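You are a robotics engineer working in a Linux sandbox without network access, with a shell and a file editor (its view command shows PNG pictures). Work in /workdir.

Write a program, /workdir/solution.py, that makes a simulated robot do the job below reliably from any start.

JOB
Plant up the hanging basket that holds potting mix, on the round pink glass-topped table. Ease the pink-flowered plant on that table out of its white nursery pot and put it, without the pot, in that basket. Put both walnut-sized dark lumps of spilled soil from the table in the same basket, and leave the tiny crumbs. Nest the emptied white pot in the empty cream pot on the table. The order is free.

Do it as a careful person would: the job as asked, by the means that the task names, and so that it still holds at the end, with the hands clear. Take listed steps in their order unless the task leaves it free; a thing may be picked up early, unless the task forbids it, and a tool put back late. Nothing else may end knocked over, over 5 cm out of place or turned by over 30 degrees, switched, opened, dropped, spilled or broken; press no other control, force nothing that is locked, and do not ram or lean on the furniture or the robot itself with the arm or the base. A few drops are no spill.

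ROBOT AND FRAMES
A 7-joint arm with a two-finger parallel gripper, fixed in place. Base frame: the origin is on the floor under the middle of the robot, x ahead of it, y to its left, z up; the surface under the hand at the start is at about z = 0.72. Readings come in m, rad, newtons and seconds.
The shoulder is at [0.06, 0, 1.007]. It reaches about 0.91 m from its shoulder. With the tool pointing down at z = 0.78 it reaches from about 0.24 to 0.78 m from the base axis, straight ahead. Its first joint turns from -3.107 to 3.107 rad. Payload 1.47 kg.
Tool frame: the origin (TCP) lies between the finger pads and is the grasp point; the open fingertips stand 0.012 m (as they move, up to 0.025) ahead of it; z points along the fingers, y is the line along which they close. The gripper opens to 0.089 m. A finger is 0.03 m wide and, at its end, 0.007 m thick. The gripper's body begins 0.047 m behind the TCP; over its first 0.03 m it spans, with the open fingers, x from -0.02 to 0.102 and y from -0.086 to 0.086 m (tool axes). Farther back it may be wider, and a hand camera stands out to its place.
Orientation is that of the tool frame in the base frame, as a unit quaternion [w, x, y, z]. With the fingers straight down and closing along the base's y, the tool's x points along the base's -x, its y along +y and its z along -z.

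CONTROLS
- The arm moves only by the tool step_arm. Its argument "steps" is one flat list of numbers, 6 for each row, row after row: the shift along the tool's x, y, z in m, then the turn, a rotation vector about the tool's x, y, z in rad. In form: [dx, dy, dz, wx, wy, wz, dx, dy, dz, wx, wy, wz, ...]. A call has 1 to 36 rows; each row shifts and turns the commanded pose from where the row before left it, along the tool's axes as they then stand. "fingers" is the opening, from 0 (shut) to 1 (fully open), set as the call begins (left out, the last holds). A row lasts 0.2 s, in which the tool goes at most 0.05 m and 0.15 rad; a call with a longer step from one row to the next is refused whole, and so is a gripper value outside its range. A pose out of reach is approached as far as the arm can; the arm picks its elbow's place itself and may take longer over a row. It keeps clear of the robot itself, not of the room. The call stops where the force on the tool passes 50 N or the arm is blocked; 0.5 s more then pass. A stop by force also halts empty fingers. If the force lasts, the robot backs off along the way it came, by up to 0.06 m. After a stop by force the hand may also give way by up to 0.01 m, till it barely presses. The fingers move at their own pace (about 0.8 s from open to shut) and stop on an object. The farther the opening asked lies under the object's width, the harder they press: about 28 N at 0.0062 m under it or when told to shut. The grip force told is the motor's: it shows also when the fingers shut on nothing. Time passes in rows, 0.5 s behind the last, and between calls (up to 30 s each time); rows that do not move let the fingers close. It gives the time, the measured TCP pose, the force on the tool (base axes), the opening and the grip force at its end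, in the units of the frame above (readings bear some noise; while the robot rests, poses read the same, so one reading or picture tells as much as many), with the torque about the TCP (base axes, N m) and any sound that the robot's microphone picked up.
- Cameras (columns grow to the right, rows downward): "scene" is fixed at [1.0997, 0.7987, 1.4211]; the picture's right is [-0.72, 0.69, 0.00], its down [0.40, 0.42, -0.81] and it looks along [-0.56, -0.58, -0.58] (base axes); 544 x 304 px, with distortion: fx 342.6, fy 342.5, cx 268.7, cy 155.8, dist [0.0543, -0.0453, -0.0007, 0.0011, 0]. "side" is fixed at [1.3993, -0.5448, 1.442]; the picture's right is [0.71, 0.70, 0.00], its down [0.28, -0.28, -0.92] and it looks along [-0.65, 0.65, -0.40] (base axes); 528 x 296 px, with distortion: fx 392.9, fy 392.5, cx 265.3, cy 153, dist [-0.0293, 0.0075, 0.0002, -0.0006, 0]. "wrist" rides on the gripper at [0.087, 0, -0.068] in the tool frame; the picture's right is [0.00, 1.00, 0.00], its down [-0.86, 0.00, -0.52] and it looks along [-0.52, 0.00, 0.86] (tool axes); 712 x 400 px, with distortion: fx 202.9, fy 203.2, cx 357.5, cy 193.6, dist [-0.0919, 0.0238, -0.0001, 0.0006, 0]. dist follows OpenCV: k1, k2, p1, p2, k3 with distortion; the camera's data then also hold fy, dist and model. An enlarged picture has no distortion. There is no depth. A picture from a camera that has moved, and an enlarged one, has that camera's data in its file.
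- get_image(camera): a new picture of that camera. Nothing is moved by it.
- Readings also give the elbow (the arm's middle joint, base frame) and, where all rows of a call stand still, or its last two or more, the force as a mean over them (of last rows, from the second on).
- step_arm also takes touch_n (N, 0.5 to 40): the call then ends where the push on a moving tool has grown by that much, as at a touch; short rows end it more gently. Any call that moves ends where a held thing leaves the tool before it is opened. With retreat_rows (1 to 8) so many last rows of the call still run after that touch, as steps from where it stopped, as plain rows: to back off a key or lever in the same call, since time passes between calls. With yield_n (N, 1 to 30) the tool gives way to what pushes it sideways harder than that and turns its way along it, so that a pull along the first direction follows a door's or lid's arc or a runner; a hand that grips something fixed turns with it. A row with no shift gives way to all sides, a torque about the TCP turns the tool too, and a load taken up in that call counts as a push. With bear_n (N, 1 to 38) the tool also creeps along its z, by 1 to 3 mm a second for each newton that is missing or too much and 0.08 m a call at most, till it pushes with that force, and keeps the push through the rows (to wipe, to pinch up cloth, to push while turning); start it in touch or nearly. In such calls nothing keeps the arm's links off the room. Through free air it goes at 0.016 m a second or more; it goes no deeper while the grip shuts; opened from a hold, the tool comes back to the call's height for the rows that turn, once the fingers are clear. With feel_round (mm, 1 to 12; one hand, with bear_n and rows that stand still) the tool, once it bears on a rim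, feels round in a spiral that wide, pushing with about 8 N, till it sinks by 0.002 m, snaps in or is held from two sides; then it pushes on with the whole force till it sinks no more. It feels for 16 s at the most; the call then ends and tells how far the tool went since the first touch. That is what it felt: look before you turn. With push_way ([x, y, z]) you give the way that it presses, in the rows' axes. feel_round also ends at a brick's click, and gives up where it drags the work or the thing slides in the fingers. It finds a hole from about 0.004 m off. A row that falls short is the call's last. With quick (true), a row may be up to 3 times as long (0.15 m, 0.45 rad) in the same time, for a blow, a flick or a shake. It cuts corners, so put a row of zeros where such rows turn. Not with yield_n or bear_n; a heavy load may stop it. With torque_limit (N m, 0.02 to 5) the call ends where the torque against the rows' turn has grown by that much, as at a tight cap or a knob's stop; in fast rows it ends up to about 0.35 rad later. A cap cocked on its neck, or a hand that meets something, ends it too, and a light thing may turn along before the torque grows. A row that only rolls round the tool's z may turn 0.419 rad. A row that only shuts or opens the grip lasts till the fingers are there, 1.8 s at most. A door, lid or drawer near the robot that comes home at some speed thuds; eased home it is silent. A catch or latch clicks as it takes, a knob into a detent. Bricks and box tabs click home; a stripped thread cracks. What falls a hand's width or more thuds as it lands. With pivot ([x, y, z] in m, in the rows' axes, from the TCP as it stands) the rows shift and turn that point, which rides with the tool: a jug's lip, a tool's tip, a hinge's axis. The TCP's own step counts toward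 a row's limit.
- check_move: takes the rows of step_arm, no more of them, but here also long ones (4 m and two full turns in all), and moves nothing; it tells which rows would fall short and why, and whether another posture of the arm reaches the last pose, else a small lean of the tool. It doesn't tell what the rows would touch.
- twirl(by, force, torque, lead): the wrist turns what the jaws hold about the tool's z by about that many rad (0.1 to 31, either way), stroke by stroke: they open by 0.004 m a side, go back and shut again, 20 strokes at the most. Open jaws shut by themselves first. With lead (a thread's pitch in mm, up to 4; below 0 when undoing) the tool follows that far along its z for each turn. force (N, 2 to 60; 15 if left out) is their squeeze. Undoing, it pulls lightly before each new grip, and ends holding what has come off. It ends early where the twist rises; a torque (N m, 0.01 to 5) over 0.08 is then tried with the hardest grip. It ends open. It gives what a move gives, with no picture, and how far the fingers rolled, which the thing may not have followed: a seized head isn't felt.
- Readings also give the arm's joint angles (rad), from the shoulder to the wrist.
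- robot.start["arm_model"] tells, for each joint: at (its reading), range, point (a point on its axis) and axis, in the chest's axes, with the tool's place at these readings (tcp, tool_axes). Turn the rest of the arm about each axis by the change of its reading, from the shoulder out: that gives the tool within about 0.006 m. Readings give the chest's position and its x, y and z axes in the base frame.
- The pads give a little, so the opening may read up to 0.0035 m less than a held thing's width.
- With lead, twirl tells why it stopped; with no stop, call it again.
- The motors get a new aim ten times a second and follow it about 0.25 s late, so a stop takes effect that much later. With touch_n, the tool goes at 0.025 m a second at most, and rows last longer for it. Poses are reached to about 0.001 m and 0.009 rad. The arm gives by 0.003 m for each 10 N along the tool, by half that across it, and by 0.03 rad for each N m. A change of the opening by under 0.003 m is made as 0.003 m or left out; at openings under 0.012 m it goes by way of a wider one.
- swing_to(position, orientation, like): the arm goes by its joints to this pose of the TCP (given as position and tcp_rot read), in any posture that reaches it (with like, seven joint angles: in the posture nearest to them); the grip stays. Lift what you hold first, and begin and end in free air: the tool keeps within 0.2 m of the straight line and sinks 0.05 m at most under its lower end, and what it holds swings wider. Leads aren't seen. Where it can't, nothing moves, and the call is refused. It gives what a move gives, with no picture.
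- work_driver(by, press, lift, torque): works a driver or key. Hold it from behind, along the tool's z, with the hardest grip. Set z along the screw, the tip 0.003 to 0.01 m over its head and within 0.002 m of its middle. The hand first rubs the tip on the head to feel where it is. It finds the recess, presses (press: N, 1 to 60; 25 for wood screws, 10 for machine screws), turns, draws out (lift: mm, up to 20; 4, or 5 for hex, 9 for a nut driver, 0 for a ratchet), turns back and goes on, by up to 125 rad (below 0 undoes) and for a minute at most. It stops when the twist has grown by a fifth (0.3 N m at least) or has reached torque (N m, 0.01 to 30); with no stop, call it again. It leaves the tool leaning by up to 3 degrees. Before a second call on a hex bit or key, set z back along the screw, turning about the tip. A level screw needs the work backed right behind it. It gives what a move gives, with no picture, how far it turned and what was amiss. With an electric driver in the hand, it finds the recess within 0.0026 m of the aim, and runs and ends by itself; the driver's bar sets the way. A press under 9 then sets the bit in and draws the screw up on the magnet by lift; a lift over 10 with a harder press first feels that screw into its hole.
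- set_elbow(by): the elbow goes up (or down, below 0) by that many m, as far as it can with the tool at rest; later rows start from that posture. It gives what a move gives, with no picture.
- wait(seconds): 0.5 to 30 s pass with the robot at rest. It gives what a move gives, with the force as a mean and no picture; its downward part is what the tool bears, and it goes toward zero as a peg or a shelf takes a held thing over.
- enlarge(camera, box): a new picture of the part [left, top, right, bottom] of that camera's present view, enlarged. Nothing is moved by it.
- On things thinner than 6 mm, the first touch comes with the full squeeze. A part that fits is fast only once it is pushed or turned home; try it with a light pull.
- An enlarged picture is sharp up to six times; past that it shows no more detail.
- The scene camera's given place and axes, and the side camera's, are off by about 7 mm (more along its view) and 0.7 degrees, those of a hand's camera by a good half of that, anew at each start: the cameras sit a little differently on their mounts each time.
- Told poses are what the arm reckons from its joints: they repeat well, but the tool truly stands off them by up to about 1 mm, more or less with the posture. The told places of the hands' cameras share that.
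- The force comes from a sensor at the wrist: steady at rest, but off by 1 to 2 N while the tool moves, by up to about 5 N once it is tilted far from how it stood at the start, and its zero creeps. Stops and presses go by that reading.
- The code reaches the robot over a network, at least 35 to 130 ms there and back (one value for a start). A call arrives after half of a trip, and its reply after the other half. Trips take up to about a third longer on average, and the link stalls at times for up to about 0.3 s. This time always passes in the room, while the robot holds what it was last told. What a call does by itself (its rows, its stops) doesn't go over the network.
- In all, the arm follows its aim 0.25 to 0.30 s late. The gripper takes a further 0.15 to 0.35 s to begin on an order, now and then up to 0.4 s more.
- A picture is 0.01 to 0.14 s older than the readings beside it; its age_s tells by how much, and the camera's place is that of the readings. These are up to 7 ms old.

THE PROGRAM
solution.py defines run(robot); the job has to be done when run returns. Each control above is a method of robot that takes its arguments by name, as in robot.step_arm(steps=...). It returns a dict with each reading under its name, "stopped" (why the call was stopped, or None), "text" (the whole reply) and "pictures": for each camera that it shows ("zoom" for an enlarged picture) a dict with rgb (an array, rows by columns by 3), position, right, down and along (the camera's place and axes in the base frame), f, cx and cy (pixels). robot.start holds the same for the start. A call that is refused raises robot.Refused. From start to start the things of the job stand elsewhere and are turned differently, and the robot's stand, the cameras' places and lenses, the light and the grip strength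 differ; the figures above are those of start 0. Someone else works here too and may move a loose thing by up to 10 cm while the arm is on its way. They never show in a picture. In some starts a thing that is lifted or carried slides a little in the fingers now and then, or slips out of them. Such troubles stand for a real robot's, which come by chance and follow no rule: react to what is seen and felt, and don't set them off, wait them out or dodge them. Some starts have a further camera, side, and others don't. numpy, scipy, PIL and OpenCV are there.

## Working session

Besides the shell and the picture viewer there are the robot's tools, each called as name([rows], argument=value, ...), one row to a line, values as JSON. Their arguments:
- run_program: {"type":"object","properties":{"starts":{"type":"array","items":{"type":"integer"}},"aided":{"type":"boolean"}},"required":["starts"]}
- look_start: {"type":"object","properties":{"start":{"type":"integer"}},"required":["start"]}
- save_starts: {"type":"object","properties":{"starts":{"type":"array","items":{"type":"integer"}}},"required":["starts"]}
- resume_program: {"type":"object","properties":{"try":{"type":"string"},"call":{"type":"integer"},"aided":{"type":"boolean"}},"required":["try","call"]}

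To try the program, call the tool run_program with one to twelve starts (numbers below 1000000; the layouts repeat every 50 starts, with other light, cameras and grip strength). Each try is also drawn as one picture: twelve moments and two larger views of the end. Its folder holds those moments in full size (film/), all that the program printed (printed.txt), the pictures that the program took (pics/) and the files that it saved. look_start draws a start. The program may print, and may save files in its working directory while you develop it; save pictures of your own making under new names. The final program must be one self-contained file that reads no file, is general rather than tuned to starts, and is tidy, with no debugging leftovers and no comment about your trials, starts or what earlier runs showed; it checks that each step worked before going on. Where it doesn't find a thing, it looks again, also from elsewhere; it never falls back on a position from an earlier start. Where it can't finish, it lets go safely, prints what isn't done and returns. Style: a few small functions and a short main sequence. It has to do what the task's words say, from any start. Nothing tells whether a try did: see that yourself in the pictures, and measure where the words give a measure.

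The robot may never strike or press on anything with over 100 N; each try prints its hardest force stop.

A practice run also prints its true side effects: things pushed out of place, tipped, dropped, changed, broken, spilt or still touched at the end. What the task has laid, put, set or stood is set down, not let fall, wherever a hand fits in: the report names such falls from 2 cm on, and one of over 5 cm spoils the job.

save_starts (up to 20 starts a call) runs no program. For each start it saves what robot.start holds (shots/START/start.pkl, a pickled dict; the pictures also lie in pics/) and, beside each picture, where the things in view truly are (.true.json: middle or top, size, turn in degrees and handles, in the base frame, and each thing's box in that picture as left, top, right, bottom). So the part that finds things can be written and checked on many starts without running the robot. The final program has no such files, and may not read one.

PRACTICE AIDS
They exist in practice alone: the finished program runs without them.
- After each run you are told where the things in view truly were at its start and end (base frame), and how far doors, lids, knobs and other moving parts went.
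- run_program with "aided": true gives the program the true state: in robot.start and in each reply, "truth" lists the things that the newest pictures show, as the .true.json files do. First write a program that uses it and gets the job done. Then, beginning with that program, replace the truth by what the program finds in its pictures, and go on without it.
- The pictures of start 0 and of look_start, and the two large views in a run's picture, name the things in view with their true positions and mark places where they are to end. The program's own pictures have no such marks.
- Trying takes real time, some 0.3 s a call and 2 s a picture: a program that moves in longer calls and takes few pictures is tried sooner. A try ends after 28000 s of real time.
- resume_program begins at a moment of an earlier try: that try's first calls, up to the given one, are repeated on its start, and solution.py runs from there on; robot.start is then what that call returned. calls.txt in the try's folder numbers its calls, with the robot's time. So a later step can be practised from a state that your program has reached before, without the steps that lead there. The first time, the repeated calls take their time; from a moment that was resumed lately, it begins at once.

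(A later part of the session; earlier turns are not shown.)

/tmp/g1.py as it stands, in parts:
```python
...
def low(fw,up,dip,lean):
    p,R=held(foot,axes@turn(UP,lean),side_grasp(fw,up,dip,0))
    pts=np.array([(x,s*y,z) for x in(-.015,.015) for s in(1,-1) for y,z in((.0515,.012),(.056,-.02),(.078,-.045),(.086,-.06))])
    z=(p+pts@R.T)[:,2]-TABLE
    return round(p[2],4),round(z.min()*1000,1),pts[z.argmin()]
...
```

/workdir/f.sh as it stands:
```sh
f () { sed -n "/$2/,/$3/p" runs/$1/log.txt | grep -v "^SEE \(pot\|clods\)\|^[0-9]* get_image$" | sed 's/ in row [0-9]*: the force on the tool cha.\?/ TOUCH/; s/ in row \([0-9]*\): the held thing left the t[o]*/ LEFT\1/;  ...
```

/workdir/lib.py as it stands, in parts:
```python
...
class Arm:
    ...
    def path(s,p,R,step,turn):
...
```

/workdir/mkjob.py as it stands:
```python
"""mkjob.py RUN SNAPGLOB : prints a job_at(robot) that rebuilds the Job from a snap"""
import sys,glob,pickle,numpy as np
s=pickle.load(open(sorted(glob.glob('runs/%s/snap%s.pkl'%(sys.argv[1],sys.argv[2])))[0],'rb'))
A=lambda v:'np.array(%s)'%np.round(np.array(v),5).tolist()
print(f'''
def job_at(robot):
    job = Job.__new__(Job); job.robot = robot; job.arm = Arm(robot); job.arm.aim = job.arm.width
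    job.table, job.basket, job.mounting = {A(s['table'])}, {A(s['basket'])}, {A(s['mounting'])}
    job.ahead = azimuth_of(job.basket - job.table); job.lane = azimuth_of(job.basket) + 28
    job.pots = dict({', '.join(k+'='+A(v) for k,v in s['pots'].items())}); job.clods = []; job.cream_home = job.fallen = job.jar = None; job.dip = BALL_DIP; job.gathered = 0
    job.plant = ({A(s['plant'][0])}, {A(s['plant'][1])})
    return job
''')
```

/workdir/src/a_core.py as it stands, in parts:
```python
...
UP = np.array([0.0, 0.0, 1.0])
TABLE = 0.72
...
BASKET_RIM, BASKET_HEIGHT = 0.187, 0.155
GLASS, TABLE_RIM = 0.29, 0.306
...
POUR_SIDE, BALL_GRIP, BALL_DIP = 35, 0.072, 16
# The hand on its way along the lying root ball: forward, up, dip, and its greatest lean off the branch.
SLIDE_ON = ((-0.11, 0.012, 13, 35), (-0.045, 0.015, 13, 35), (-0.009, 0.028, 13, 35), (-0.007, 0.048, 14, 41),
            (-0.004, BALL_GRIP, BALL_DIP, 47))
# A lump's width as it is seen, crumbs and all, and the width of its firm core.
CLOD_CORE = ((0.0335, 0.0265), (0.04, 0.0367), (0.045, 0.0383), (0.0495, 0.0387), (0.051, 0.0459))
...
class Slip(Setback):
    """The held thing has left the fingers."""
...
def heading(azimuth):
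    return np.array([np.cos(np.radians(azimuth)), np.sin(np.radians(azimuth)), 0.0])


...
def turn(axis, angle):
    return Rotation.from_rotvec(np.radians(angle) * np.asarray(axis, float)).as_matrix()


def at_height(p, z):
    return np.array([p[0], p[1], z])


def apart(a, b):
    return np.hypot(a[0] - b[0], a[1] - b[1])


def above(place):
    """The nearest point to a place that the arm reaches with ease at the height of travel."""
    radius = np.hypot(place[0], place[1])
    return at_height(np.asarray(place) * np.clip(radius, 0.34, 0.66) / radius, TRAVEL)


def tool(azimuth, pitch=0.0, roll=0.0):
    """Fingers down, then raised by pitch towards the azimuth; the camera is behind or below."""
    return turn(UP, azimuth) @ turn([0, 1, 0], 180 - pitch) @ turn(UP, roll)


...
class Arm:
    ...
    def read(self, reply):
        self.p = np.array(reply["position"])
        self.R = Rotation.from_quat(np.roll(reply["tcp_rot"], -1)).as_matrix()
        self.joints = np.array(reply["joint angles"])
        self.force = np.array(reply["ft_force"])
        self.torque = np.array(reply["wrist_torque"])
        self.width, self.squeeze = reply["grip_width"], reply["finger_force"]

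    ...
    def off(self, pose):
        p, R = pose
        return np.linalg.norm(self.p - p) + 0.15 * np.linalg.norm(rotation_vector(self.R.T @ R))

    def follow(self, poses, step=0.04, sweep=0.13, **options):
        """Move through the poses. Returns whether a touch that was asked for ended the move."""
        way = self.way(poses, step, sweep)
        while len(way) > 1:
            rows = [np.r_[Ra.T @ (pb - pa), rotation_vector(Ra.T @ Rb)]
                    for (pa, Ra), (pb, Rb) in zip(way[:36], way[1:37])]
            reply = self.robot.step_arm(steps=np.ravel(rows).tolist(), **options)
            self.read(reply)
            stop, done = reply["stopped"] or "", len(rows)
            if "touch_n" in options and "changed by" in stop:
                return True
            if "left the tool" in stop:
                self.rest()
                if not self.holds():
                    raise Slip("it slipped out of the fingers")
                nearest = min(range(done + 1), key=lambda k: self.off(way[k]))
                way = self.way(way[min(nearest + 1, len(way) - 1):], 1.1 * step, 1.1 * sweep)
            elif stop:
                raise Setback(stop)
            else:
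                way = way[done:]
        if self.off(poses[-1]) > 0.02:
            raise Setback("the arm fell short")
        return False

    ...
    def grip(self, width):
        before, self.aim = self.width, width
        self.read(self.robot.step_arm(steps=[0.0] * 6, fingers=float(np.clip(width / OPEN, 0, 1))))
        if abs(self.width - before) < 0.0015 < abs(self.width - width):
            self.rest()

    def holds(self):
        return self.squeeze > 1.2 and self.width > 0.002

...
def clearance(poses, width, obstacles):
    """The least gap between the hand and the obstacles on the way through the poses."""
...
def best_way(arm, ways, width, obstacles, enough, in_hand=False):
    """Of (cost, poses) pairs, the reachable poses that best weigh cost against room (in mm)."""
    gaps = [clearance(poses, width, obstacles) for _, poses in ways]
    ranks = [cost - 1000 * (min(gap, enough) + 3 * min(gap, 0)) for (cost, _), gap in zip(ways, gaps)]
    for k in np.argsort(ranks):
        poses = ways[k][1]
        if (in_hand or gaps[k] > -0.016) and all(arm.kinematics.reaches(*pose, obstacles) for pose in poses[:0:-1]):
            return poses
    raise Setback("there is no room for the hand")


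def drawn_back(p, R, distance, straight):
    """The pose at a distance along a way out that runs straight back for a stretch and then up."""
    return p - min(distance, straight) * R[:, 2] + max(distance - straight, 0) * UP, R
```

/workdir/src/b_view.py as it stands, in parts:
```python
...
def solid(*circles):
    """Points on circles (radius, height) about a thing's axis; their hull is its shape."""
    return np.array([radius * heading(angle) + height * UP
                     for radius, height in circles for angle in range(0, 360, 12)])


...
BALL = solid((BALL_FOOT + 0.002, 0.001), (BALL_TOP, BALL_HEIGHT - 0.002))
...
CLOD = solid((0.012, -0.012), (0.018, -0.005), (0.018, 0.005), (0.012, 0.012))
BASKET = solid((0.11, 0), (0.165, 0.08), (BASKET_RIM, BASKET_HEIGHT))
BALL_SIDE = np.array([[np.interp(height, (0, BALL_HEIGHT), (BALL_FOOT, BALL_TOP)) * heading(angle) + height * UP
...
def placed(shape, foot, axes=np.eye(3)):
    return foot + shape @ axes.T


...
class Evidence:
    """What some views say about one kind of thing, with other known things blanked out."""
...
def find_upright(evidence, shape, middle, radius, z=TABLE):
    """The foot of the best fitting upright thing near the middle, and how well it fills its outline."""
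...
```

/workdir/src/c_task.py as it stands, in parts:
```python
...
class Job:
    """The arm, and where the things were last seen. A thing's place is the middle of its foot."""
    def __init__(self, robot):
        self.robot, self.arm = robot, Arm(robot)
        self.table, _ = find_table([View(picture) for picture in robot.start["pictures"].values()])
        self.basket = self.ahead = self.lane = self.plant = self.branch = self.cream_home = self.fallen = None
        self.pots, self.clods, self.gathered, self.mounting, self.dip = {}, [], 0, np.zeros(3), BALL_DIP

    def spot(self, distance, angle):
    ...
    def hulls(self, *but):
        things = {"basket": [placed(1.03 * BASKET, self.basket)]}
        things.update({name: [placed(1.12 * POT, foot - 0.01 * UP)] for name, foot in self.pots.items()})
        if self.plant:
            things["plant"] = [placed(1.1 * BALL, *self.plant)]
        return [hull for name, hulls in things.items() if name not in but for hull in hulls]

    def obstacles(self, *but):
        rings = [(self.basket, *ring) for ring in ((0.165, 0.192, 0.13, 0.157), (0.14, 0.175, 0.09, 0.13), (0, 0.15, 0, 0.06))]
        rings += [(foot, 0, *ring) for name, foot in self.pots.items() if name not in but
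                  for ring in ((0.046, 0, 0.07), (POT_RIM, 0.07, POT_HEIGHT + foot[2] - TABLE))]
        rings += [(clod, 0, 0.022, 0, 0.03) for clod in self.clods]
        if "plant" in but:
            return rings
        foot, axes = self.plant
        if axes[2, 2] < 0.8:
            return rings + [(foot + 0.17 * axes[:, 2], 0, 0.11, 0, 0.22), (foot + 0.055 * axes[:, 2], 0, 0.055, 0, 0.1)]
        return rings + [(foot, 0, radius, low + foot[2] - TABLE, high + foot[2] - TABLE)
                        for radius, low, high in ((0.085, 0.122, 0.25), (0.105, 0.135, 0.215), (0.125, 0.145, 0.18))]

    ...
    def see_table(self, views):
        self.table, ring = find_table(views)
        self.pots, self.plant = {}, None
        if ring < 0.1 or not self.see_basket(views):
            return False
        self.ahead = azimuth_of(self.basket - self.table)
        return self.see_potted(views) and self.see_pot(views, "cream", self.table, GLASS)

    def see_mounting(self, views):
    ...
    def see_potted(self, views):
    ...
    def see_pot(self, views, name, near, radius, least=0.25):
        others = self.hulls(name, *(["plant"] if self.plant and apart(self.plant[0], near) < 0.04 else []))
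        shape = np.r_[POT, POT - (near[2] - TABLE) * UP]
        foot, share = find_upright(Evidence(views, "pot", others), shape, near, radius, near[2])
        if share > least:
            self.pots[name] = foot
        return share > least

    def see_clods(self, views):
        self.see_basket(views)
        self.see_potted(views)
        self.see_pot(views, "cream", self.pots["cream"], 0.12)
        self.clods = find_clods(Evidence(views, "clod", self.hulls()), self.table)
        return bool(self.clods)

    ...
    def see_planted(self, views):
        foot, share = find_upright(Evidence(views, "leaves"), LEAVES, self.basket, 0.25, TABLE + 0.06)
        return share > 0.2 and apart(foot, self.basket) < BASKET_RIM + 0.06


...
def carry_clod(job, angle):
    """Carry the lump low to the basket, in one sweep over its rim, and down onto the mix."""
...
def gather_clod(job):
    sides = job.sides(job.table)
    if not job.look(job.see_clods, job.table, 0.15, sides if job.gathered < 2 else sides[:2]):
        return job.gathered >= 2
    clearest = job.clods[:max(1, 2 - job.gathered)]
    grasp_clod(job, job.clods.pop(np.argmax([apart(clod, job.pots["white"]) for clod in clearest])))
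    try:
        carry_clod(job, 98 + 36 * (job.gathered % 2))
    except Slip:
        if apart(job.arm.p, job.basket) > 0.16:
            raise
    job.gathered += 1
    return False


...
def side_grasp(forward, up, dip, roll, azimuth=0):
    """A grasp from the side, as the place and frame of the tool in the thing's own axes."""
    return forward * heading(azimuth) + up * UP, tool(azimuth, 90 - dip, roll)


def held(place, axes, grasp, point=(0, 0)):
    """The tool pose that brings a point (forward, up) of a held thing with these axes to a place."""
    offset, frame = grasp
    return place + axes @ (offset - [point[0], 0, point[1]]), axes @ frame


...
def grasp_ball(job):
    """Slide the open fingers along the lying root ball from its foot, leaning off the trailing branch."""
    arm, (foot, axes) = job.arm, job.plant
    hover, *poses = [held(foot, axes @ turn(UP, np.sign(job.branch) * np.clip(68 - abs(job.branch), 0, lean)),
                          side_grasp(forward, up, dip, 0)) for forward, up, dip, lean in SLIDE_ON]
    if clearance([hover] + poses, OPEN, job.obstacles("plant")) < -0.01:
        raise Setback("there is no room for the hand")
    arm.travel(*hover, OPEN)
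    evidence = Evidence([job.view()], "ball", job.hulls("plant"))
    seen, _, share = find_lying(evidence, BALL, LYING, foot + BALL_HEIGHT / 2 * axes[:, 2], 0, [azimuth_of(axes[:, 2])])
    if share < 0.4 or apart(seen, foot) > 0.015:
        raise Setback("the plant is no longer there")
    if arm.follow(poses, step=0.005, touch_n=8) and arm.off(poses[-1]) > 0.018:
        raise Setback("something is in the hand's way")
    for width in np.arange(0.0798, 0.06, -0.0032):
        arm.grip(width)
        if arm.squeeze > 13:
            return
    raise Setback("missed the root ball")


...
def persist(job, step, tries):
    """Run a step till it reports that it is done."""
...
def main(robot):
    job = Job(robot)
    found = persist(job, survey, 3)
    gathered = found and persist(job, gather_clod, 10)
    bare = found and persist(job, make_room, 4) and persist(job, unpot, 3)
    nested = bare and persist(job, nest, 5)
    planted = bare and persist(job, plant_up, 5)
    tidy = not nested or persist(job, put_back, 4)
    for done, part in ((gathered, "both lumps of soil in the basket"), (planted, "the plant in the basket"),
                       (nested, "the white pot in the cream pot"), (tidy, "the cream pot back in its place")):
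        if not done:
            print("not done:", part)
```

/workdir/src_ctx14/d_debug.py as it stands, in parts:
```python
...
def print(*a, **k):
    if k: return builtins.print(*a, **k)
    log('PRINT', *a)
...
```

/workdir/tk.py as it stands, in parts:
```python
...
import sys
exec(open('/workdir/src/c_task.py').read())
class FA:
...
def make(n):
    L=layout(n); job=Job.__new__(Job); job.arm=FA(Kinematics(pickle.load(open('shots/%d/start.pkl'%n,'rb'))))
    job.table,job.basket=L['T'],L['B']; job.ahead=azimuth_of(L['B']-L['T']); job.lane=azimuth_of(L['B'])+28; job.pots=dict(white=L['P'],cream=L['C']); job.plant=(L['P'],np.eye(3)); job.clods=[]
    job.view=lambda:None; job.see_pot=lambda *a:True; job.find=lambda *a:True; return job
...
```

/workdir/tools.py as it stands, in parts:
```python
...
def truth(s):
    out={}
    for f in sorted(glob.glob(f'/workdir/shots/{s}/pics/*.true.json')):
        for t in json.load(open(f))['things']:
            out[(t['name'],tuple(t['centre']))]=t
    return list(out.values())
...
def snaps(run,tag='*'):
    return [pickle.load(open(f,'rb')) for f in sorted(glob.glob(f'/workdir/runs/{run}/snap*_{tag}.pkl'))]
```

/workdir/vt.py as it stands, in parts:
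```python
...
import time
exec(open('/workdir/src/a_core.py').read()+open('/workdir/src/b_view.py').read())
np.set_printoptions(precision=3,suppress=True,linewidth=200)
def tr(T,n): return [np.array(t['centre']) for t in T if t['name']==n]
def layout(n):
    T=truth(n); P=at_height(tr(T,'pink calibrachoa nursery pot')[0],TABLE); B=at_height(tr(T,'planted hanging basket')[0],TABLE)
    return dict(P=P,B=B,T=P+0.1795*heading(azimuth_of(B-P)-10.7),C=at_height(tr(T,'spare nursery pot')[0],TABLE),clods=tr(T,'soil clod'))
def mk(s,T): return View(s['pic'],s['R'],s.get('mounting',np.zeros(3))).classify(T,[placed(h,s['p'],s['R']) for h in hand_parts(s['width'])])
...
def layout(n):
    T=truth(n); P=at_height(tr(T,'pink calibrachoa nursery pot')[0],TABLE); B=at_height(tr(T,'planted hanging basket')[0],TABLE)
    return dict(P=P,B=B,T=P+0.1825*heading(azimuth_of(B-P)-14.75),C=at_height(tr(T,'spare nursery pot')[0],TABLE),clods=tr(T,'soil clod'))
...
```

resume_program(try="121_start64", call=201, aided=true)

```text
start 64: the program ran to its end; ended at 385 s after 39 calls; force stops 0; side effects: pink main is still touched; pink main shoots2 is still touched; pink main shoots1 is still touched; picture: runs/122_start64/film.png
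truly, at the start (base frame, m): pink calibrachoa plant middle [0.378, 0.264, 0.776], turned -45.0 degrees; planted hanging basket middle [0.643, 0.485, 0.798], turned -35.0 degrees; soil clod middle [0.523, 0.216, 0.736], turned 147.0 degrees; soil clod middle [0.58, 0.115, 0.732], turned 89.0 degrees; pink calibrachoa nursery pot middle [0.378, 0.264, 0.781], turned -165.0 degrees; spare nursery pot middle [0.672, 0.163, 0.781], turned -45.0 degrees; pink calibrachoa shoots middle [0.376, 0.327, 0.901], turned to 0.2 degrees (shut 0.0, open -50.0); pink calibrachoa shoots middle [0.438, 0.26, 0.904], turned to 0.1 degrees (shut 0.0, open -50.0); pink calibrachoa shoots middle [0.383, 0.202, 0.896], turned to 0.1 degrees (shut 0.0, open -50.0); pink calibrachoa shoots middle [0.307, 0.273, 0.874], turned to 0.2 degrees (shut 0.0, open -50.0); plant label middle [0.382, 0.48, 0.89], turned 51.0 degrees; plant food jar lid middle [0.36, 0.499, 0.88], turned -39.0 degrees; plant food jar middle [0.36, 0.499, 0.803], turned -39.0 degrees
truly, at the end (base frame, m): pink calibrachoa plant middle [0.41, 0.216, 0.77], turned -52.0 degrees; planted hanging basket middle [0.644, 0.486, 0.798], turned -35.0 degrees; soil clod middle [0.57, 0.472, 0.816], turned -92.0 degrees; soil clod middle [0.569, 0.501, 0.796], turned 97.0 degrees; pink calibrachoa nursery pot middle [0.669, 0.162, 0.816], turned 173.0 degrees; spare nursery pot middle [0.669, 0.162, 0.781], turned -42.0 degrees; pink calibrachoa shoots middle [0.438, 0.313, 0.84], turned to -4.8 degrees (shut 0.0, open -50.0); pink calibrachoa shoots middle [0.516, 0.261, 0.846], turned to -13.5 degrees (shut 0.0, open -50.0); pink calibrachoa shoots middle [0.54, 0.271, 0.792], turned to -8.2 degrees (shut 0.0, open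 -50.0); pink calibrachoa shoots middle [0.495, 0.329, 0.781], turned to -8.5 degrees (shut 0.0, open -50.0); soil crumb middle [0.305, 0.274, 0.725], turned -45.0 degrees; soil crumb middle [0.287, 0.315, 0.724], turned -45.0 degrees; soil crumb middle [0.291, 0.348, 0.724], turned -45.0 degrees; soil crumb middle [0.3, 0.378, 0.725], turned -45.0 degrees; soil crumb middle [0.304, 0.411, 0.724], turned -45.0 degrees; plant food jar middle [0.36, 0.499, 0.803], turned -39.0 degrees
truly, parts that move: pink calibrachoa shoots turns from 0 (shut) to -50 (open) degrees: 0.2 at the start, 0.2 to 0.2 on the way, 0.2 at the end; pink calibrachoa shoots turns from 0 (shut) to -50 (open) degrees: 0.1 at the start, 0.1 to 0.1 on the way, 0.1 at the end; pink calibrachoa shoots turns from 0 (shut) to -50 (open) degrees: 0.1 at the start, 0.1 to 0.1 on the way, 0.1 at the end; pink calibrachoa shoots turns from 0 (shut) to -50 (open) degrees: 0.2 at the start, 0.2 to 0.2 on the way, 0.2 at the end; green begonia shoots turns from 0 (shut) to -50 (open) degrees: 0 at the start, 0 to 0 on the way, 0 at the end; green begonia shoots turns from 0 (shut) to -50 (open) degrees: 0 at the start, 0 to 0 on the way, 0 at the end; pink calibrachoa shoots turns from 0 (shut) to -50 (open) degrees: -9.3 at the start, -9.3 to -9.3 on the way, -9.3 at the end; pink calibrachoa shoots turns from 0 (shut) to -50 (open) degrees: 0.2 at the start, 0.2 to 0.2 on the way, 0.2 at the end
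```

```bash
cd /workdir && cat runs/122_start64/log.txt | sed 's/ j -\?[0-9.]* -\?[0-9.]* -\?[0-9.]*//; s/ w88.[0-9]\/0//' | paste -sd' ' | sed 's/\] \([0-9]* (\)/]\n\1/g' | cut -c1-190
```

```text
START None []
1 (390 166 792) F0,-1,-0  pl(412 216 770 t69 y-54) bk(643 485 798 t0 y-35) cl49(569 472 816 t44 y-91) cl41(569 501 797 t46 y96) pot(669 162 816 t0 y173) cr(669 162 781 t0 y-42) jar(360 499 8
3 (392 181 782) F0,-1,-1    up 21 T [-0.15 -0.05  0.01] Ft [ 0.2 -1.   0.2]
4 (392 183 780) F0,-0,-0    up 22 T [-0.05 -0.04  0.01] Ft [ 0.2 -0.4 -0.1]
5 (393 186 779) F0,-0,-1    up 24 T [-0.1  -0.    0.01] Ft [ 0.  -0.7  0.2]
6 (394 187 776) F0,-0,-1    up 24 T [-0.12 -0.03  0.01] Ft [ 0.1 -0.9  0.1]
7 (394 190 775) F0,-1,-1    up 26 T [-0.13 -0.04  0.  ] Ft [ 0.2 -0.9  0.1]
8 (394 192 773) F-0,-1,-1    up 26 T [-0.13 -0.08 -0.03] Ft [ 0.9 -0.8  0.1]
9 (394 194 772) F-1,-3,-0    up 27 T [-0.16 -0.17 -0.21] Ft [ 3.  -0.9 -0.7]
11 (396 197 770) F-0,-2,-0    up 28 T [-0.19 -0.11 -0.11] Ft [ 1.8 -1.2 -0.8]
12 (396 198 769) F-2,-4,-1    up 29 T [-0.18 -0.22 -0.34] Ft [ 4.5 -1.  -0.4]
14 (399 200 771) F-4,-4,-2  pl(409 217 770 t69 y-53)   up 33 T [-0.07 -0.3  -0.4 ] Ft [ 5.9 -1.   0.6]
16 (402 201 772) F-2,-3,-2    up 36 T [-0.06 -0.2  -0.23] Ft [ 3.6 -1.4  1.2]
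18 (403 204 772) F-4,-5,-2    up 39 T [-0.11 -0.34 -0.45] Ft [ 6.6 -1.2  0.5]
20 (407 206 774) F-4,-5,-1    up 44 T [-0.09 -0.37 -0.5 ] Ft [ 6.5 -0.1 -0.3]
22 (407 207 774) F-6,-6,-1 w88.8/1    up 44 T [-0.07 -0.47 -0.62] Ft [ 8.   0.2 -0. ]
24 (410 208 775) F-7,-7,-1 w88.8/1  pl(410 214 772 t69 y-51)   up 47 T [-0.06 -0.55 -0.79] Ft [ 9.7  0.6 -0.5]
26 (416 212 777) F-1,-1,0    up 55 T [-0.15 -0.08 -0.05] Ft [ 1.3 -0.1 -0.7]
27 (414 212 776) F0,-1,-1    up 53 T [-0.16 -0.05  0.02] Ft [ 0.4 -1.1 -0.2]
28 (417 214 777) F0,-1,-1    up 56 T [-0.13 -0.05  0.  ] Ft [ 0.5 -0.9 -0.1]
29 (418 215 778) F0,-0,-0    up 58 T [-0.08 -0.04  0.01] Ft [ 0.4 -0.5  0. ]
30 (421 217 779) F-1,-2,0 w88.8/1    up 62 T [-0.2  -0.1  -0.05] Ft [ 1.5 -0.  -0.8]
31 (422 218 778) F-0,-1,-1    up 63 T [-0.16 -0.08 -0.02] Ft [ 1.1 -0.8 -0.1]
32 (424 221 780) F-2,-2,-2    up 67 T [-0.19 -0.09 -0.19] Ft [ 3.3 -0.6  0.9]
34 (425 222 780) F-3,-3,-2  sh[-11]   up 68 T [-0.17 -0.17 -0.25] Ft [ 4.4 -0.8  0.9] 35 get_image sh[-11]
36 (427 223 781) F-6,-6,-2  sh[-13]   up 70 T [-0.28 -0.3  -0.5 ] Ft [ 8.6 -0.2  0.6] 37 get_image sh[-13]
38 (427 224 781) F-6,-5,-2  sh[-13] 39 get_image sh[-13] END tilt 69 [0.72 0.6  0.36]
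```

```bash
cd /workdir && cat tk.py | head -50; grep -h "SEE gap.*grasp_clod" runs/1[01]*/log.txt | awk '{print $3}' | sort -n | uniq -c | paste -sd' '; cat > /tmp/v5.py <<'E'
import sys; sys.path.insert(0,'/workdir')
from vt import *
exec(open('/workdir/src/c_task.py').read())
JAR=solid((0.0445,0),(0.0445,0.15))
out=[]
for d in sorted(glob.glob('runs/11[2348]*')+glob.glob('runs/121*')):
    ss=snaps(d[5:],'see_clods')[:2]
    if len(ss)<2: continue
    s=ss[-1]; j=Job.__new__(Job); j.basket,j.pots,j.plant=s['basket'],s['pots'],s['plant']
    ev=Evidence([mk(x,s['table']) for x in ss],'pot',j.hulls())
    foot,share=find_upright(ev,JAR,s['table'],GLASS)
    T=truth(int(d.split('start')[1])%50); jar=tr(T,'plant food jar') or tr(ss[0]['truth']+ss[1]['truth'],'plant food jar')
    out.append('%s %.0f %.2f'%(d[5:].replace('_start','/'),1000*apart(foot,jar[0]) if jar else -1,share))
print(' | '.join(out))
E
python3 /tmp/v5.py
```

```text
from vt import *
import sys
exec(open('/workdir/src/c_task.py').read())
class FA:
    squeeze=20; width=0.085; aim=0.078; force=np.zeros(3)
    def __init__(s,K): s.kinematics=K; s.rec=[]; s.q=None; s.p=None; s.R=None
    def to(s,p,R,fresh=False):
        K=s.kinematics
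        if fresh or s.q is None: s.q,e=K.posture(p,R)
        else:
            for t in np.linspace(0,1,5)[1:]:
                Rm=Slerp([0,1],Rotation.from_matrix([s.R,R]))(t).as_matrix(); s.q,e=K.solve(s.q,s.p+t*(p-s.p),Rm,8)
        s.p,s.R=np.array(p),R; f=sys._getframe(2); f=f.f_back if f.f_code.co_name in('go','lower') else f
        s.rec.append((f.f_code.co_name,e,s.q.copy()))
    def travel(s,p,R,w): s.to(above(p),Arm.aloft(s,p,R),True); s.to(p,R)
    def follow(s,P,**k):
        for p,R in P: s.to(p,R)
    def go(s,p,R=None,**k): s.follow([(p,s.R if R is None else R)])
    def lower(s,z,f): s.go(at_height(s.p,z)); return False
    def grip(s,w): pass
    def holds(s): return True
    def rest(s): pass
    def load(s): s.n=getattr(s,'n',9)-3; return s.n
def make(n):
    L=layout(n); job=Job.__new__(Job); job.arm=FA(Kinematics(pickle.load(open('shots/%d/start.pkl'%n,'rb'))))
    job.table,job.basket=L['T'],L['B']; job.ahead=azimuth_of(L['B']-L['T']); job.lane=azimuth_of(L['B'])+28; job.pots=dict(white=L['P'],cream=L['C']); job.plant=(L['P'],np.eye(3)); job.clods=[]
    job.view=lambda:None; job.see_pot=lambda *a:True; job.find=lambda *a:True; return job
def report(job,tag):
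    out={}
    for n,e,q in job.arm.rec: out.setdefault(n,[]).append(np.r_[e,q])
    print(tag,*['%s e%.0f j4 %.2f|'%(n[:9],np.max(v,0)[0]*1e3,np.min(v,0)[4]) for n,v in out.items()])
def dry(n):
    job=make(n); unpot(job); job.plant=(job.spot(0.25,183)+0.03*UP,leaning(job.ahead+8,LYING)); job.branch=35
    globals()['Evidence']=lambda *a:None; globals()['find_lying']=lambda *a:(job.plant[0],0,1); job.hulls=lambda *a:0
    grasp_ball(job); carry_plant(job); bed_in(job); leave_plant(job); report(job,n)
if __name__=='__main__':
    seen=set()
    sl=slew_to_reach
    def slew_to_reach(*a): r=sl(*a); print(r,end=' '); return r
    for n in range(50):
        k=tuple(np.round(layout(n)['T'][:2],2))
        if k not in seen: seen.add(k); print(np.array(k),end=' '); dry(n)
      1 -4       1 -2       1 0       1 1       2 2       3 3       4 4
112/34 7 0.25 | 112/38 10 0.29 | 112/41 7 0.25 | 112/45 9 0.24 | 112/46 11 0.27 | 112/47 8 0.29 | 112/48 7 0.25 | 112/49 4 0.14 | 113/49 12 0.25 | 113/50 9 0.24 | 113/51 7 0.28 | 113/52 9 0.28 | 113/53 9 0.25 | 113/54 5 0.21 | 113/55 9 0.27 | 113/56 9 0.29 | 114/51 8 0.28 | 114/53 9 0.25 | 114/57 5 0.30 | 114/58 11 0.23 | 114/59 10 0.25 | 114/60 9 0.27 | 118/61 7 0.28 | 118/62 9 0.23 | 118/63 10 0.27 | 118/64 9 0.26 | 118/65 10 0.25 | 118/66 8 0.23 | 118/67 10 0.27 | 118/68 10 0.26 | 121/61 6 0.24 | 121/62 8 0.24 | 121/64 8 0.27 | 121/66 11 0.23 | 121/68 10 0.23 | 121/69 4 0.26 | 121/70 9 0.26 | 121/71 7 0.24
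```

```bash
cd /workdir && python3 - <<'E'
def sub(path,a,b):
    s=open(path).read(); assert s.count(a)==1,(path,a,s.count(a)); open(path,'w').write(s.replace(a,b))
A,B,C='src/a_core.py','src/b_view.py','src/c_task.py'
sub(B,"BASKET = solid(","JAR = solid((0.045, 0), (0.045, 0.15))\nBASKET = solid(")
sub(C,"self.basket = self.ahead = self.lane = self.plant = self.branch = self.cream_home = self.fallen = None","self.basket = self.ahead = self.lane = self.plant = self.branch = self.jar = self.cream_home = self.fallen = None")
sub(C,'''            things["plant"] = [placed(1.1 * BALL, *self.plant)]
''','''            things["plant"] = [placed(1.1 * BALL, *self.plant)]
        if self.jar is not None:
            things["jar"] = [placed(1.1 * JAR, self.jar)]
''')
sub(C,'''        if "plant" in but:
            return rings
''','''        if self.jar is not None:
            rings += [(self.jar, 0, 0.052, 0, 0.17), (self.jar, 0, 0.1, 0.165, 0.175)]
        if "plant" in but:
            return rings
''')
sub(C,'''        self.pots, self.plant = {}, None
''','''        self.pots, self.plant, self.jar = {}, None, None
''')
sub(C,'''        return self.see_potted(views) and self.see_pot(views, "cream", self.table, GLASS)
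''','''        if not (self.see_potted(views) and self.see_pot(views, "cream", self.table, GLASS)):
            return False
        jar, share = find_upright(Evidence(views, "pot", self.hulls()), JAR, self.table, GLASS)
        self.jar = jar if share > 0.1 else None
        return True
''')
E
cat > /tmp/v6.py <<'E'
import sys; sys.path.insert(0,'/workdir')
from tk import *
import tk
job=make(20); L=layout(20); job.jar=at_height(tr(truth(20),'plant food jar')[0],TABLE) if tr(truth(20),'plant food jar') else np.array([.395,.464,.72])
print(L['B'],job.jar)
def plan(job,clod,length):
    def way(quarter, askew, pitch, straight):
        reach = 0.024 * np.cos(np.radians(pitch)) + 0.013 * np.sin(np.radians(abs(pitch)))
        place, azimuth = at_height(clod, TABLE + 0.003 + reach), length + 90 * quarter + askew
        poses = [drawn_back(place, tool(azimuth, pitch), distance, straight) for distance in (0.2, 0.11, 0.06, 0.03, 0)]
        poses.insert(0, (above(poses[0][0]), tool(azimuth)))
        return 18 * (quarter % 2) + askew / 5 + abs(pitch) / 6 - 5 * straight, poses
    ways = [way(*choice) for choice in product(range(4), (5, 15, 25, 35), range(-56, 49, 8), (0.03, 0.11, 0.2))]
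    try: poses = best_way(job.arm, ways, 0.06, job.obstacles(), 0.01)
    except Setback: return None
    return clearance(poses,0.06,job.obstacles())
for mode in ('potted','planted'):
    if mode=='planted':
        job.plant=(job.basket+0.1*heading(job.lane)+0.07*UP,np.eye(3)); del job.pots['white']
    print(mode)
    for dy in np.arange(0.27,-0.28,-0.06):
        row=''
        for dx in np.arange(-0.27,0.28,0.06):
            c=job.table+np.array([dx,dy,0.015])
            if np.hypot(dx,dy)>0.285: row+='    '; continue
            if apart(c,job.basket)<0.135 or any(apart(c,p)<0.06 for p in list(job.pots.values())+[job.jar]): row+='   #'; continue
            g=plan(job,c,20); row+='   X' if g is None else '%4.0f'%(1000*min(g,0.01))
        print(row)
    print(plan(job,np.array([.505,.386,.735]),-68))
E
time python3 /tmp/v6.py
```

```text
[0.679 0.45  0.72 ] [0.395 0.464 0.72 ]
potted
               X   X   X   #            
           X   X   X   #   #   #        
       #   #   X   #   #   #   #   #    
  10 -13   X   X   X   #   #   #   #   X
  10  -8   X   X   X   #   #   #   X   X
  10  -9   # -16   3   X   X   X   X   X
  10   #   #  -6   8  -3   X   X -13  -7
      -9  -3  10   6   3   #   #   X    
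          10  10  10  10   #   #        
               9  10  10  10            
None
planted
               X   X   X   #            
           X   X   X   #   #   #        
       #   #   X   #   #   #   #   #    
  10 -13  -8   X   X   #   #   #   #   X
  10  10  10  10   1   #   #   #   X   X
  10  10  10  10  10  10  -8   X   X   X
  10  10  10  10  10  10   X   X -13  -7
      10  10  10  10   9   #   #   X    
          10  10  10  10   #   #        
              10  10  10  10            
None
real	1m10.513s
user	1m10.263s
sys	0m0.096s
```

```bash
cd /workdir && sed -i 's/for mode in/ASK,PIT=eval(sys.argv[1]),eval(sys.argv[2])\nfor mode in/; s/product(range(4), (5, 15, 25, 35), range(-56, 49, 8), (0.03, 0.11, 0.2))/product(range(4), ASK, PIT, (0.03, 0.11, 0.2))/' /tmp/v6.py && (python3 /tmp/v6.py "(5,15,25,35)" "range(-68,49,12)" > /tmp/o1 & python3 /tmp/v6.py "range(5,90,15)" "range(-68,49,12)" > /tmp/o2; wait; paste /tmp/o1 /tmp/o2 | expand -t 50); nproc
```

```text
[0.679 0.45  0.72 ] [0.395 0.464 0.72 ]           [0.679 0.45  0.72 ] [0.395 0.464 0.72 ]
potted                                            potted
               X   X   X   #                                    10   X   X   #            
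           X   X   X   #   #   #                             X   X   X   #   #   #        
       #   #   X   #   #   #   #   #                     #   #   X   #   #   #   #   #    
  10 -13   X   X   X   #   #   #   #   X            10 -13   X   X   X   #   #   #   #   X
  10  -6   X   X   X   #   #   #   X   X            10  -3   X   X   X   #   #   #   X   X
  10   X   #   X  -4   X   X   X   X -10             9   X   #   X  -2  -5   X   X   X  -9
  -4   #   #   X   8  -5   X   X   X  -7             1   #   #   X   8   3 -14   X -13  -7
       X   X   2  10   3   #   #   X                   -15   X   2  10   9   #   #   X    
          10  10  10  10   #   #                            10  10  10  10   #   #        
               9  10  10  10                                     9  10  10  10            
None                                              None
planted                                           planted
               X   X   X   #                                    10   X   X   #            
           X   X   X   #   #   #                             X   X   X   #   #   #        
       #   #   X   #   #   #   #   #                     #   #   X   #   #   #   #   #    
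  10 -13  10   X   X   #   #   #   #   X            10   9   4   0   X   #   #   #   #   X
   8  10  10   4   X   #   #   #   X   X             8  10  10   4  -6   #   #   #   X   X
  10  10  10  10  10  10  -8   X   X -10            10  10  10  10  10  10  -8   X   X  -9
  10  10  10  10  10  10   X   X   X  -7            10  10  10  10  10  10  -0   X -13  -7
      10  10  10  10   9   #   #   X                    10  10  10  10   8   #   #   X    
          10  10  10  10   #   #                            10  10  10  10   #   #        
              10  10  10  10                                    10  10  10  10            
None                                              -0.009738510228495137
2
```

```bash
cd /workdir && python3 - <<'E'
def sub(path,a,b):
    s=open(path).read(); assert s.count(a)==1,(path,a,s.count(a)); open(path,'w').write(s.replace(a,b))
A,B,C='src/a_core.py','src/b_view.py','src/c_task.py'
sub(A,'''# The hand on its way along the lying root ball: forward, up, dip, and its greatest lean off the branch.
SLIDE_ON = ((-0.11, 0.012, 13, 35), (-0.045, 0.015, 13, 35), (-0.009, 0.028, 13, 35), (-0.007, 0.048, 14, 41),
            (-0.004, BALL_GRIP, BALL_DIP, 47))
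''','''# The hand on its way along the lying root ball: forward and up in the ball's axes, and the dip.
SLIDE_ON = ((-0.11, 0.012, 13), (-0.045, 0.015, 13), (-0.02, 0.025, 13), (-0.011, 0.048, 14), (-0.004, BALL_GRIP, BALL_DIP))
''')
sub(C,'''    hover, *poses = [held(foot, axes @ turn(UP, np.sign(job.branch) * np.clip(68 - abs(job.branch), 0, lean)),
                          side_grasp(forward, up, dip, 0)) for forward, up, dip, lean in SLIDE_ON]''','''    lean = np.sign(job.branch) * np.clip(70 - abs(job.branch), 0, 49)
    hover, *poses = [held(foot, axes @ turn(UP, lean), side_grasp(*way, 0)) for way in SLIDE_ON]''')
sub(C,"if arm.follow(poses, step=0.005, touch_n=8) and arm.off(poses[-1]) > 0.018:","if arm.follow(poses, step=0.005, touch_n=15) and arm.off(poses[-1]) > 0.018:")
sub(A,'''                if not self.holds():
                    raise Slip("it slipped out of the fingers")''','''                if not self.holds():
                    self.grip(self.aim + 0.015)
                    raise Slip("it slipped out of the fingers")''')
sub(A,"gaps[k] > -0.016","gaps[k] > -0.008")
sub(C,'''        self.see_potted(views)
        self.see_pot(views, "cream", self.pots["cream"], 0.12)
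        self.clods =''','''        if not self.planted:
            self.see_potted(views)
            self.see_pot(views, "cream", self.pots["cream"], 0.12)
        self.clods =''')
sub(C,'''        return share > 0.2 and apart(foot, self.basket) < BASKET_RIM + 0.06
''','''        self.planted = share > 0.2 and apart(foot, self.basket) < BASKET_RIM + 0.06
        if self.planted:
            self.plant = (foot, np.eye(3))
        return self.planted
''')
sub(C,'''        self.pots, self.clods, self.gathered, self.mounting, self.dip = {}, [], 0, np.zeros(3), BALL_DIP
''','''        self.pots, self.clods, self.gathered, self.planted = {}, [], 0, False
        self.mounting, self.dip = np.zeros(3), BALL_DIP
''')
sub(C,"carry_clod(job, 98 + 36 * (job.gathered % 2))","carry_clod(job, 170 if job.planted else 98 + 36 * (job.gathered % 2))")
sub(C,'''    tidy = not nested''','''    gathered = gathered or planted and persist(job, gather_clod, 6)
    tidy = not nested''')
E
sed -i 's/job.dip = BALL_DIP; job.gathered = 0/job.dip = BALL_DIP; job.gathered = 0; job.planted = False/' mkjob.py
cat > /tmp/g2.py <<'E'
exec(open('/tmp/g1.py').read().split('for a in')[0])
for l in (49,44,30):
    print(l,[low(*a,l)[:2] for a in SLIDE_ON], low(*np.mean(SLIDE_ON[2:4],axis=0),l)[:2])
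E
python3 /tmp/g2.py | sed 's/np.float64//g'; ./b.sh a_core.py b_view.py c_task.py d_debug.py
```

```text
49 [((0.8243), (56.8)), ((0.7856), (18.0)), ((0.7739), (6.3)), ((0.7766), (9.2)), ((0.7809), (13.8))] ((0.7752), (7.7))
44 [((0.8308), (65.7)), ((0.7883), (23.1)), ((0.7751), (9.9)), ((0.7773), (12.2)), ((0.7812), (16.4))] ((0.7762), (11.1))
30 [((0.8459), (88.9)), ((0.7944), (37.5)), ((0.7778), (20.8)), ((0.7788), (22.0)), ((0.7817), (25.3))] ((0.7783), (21.4))
```

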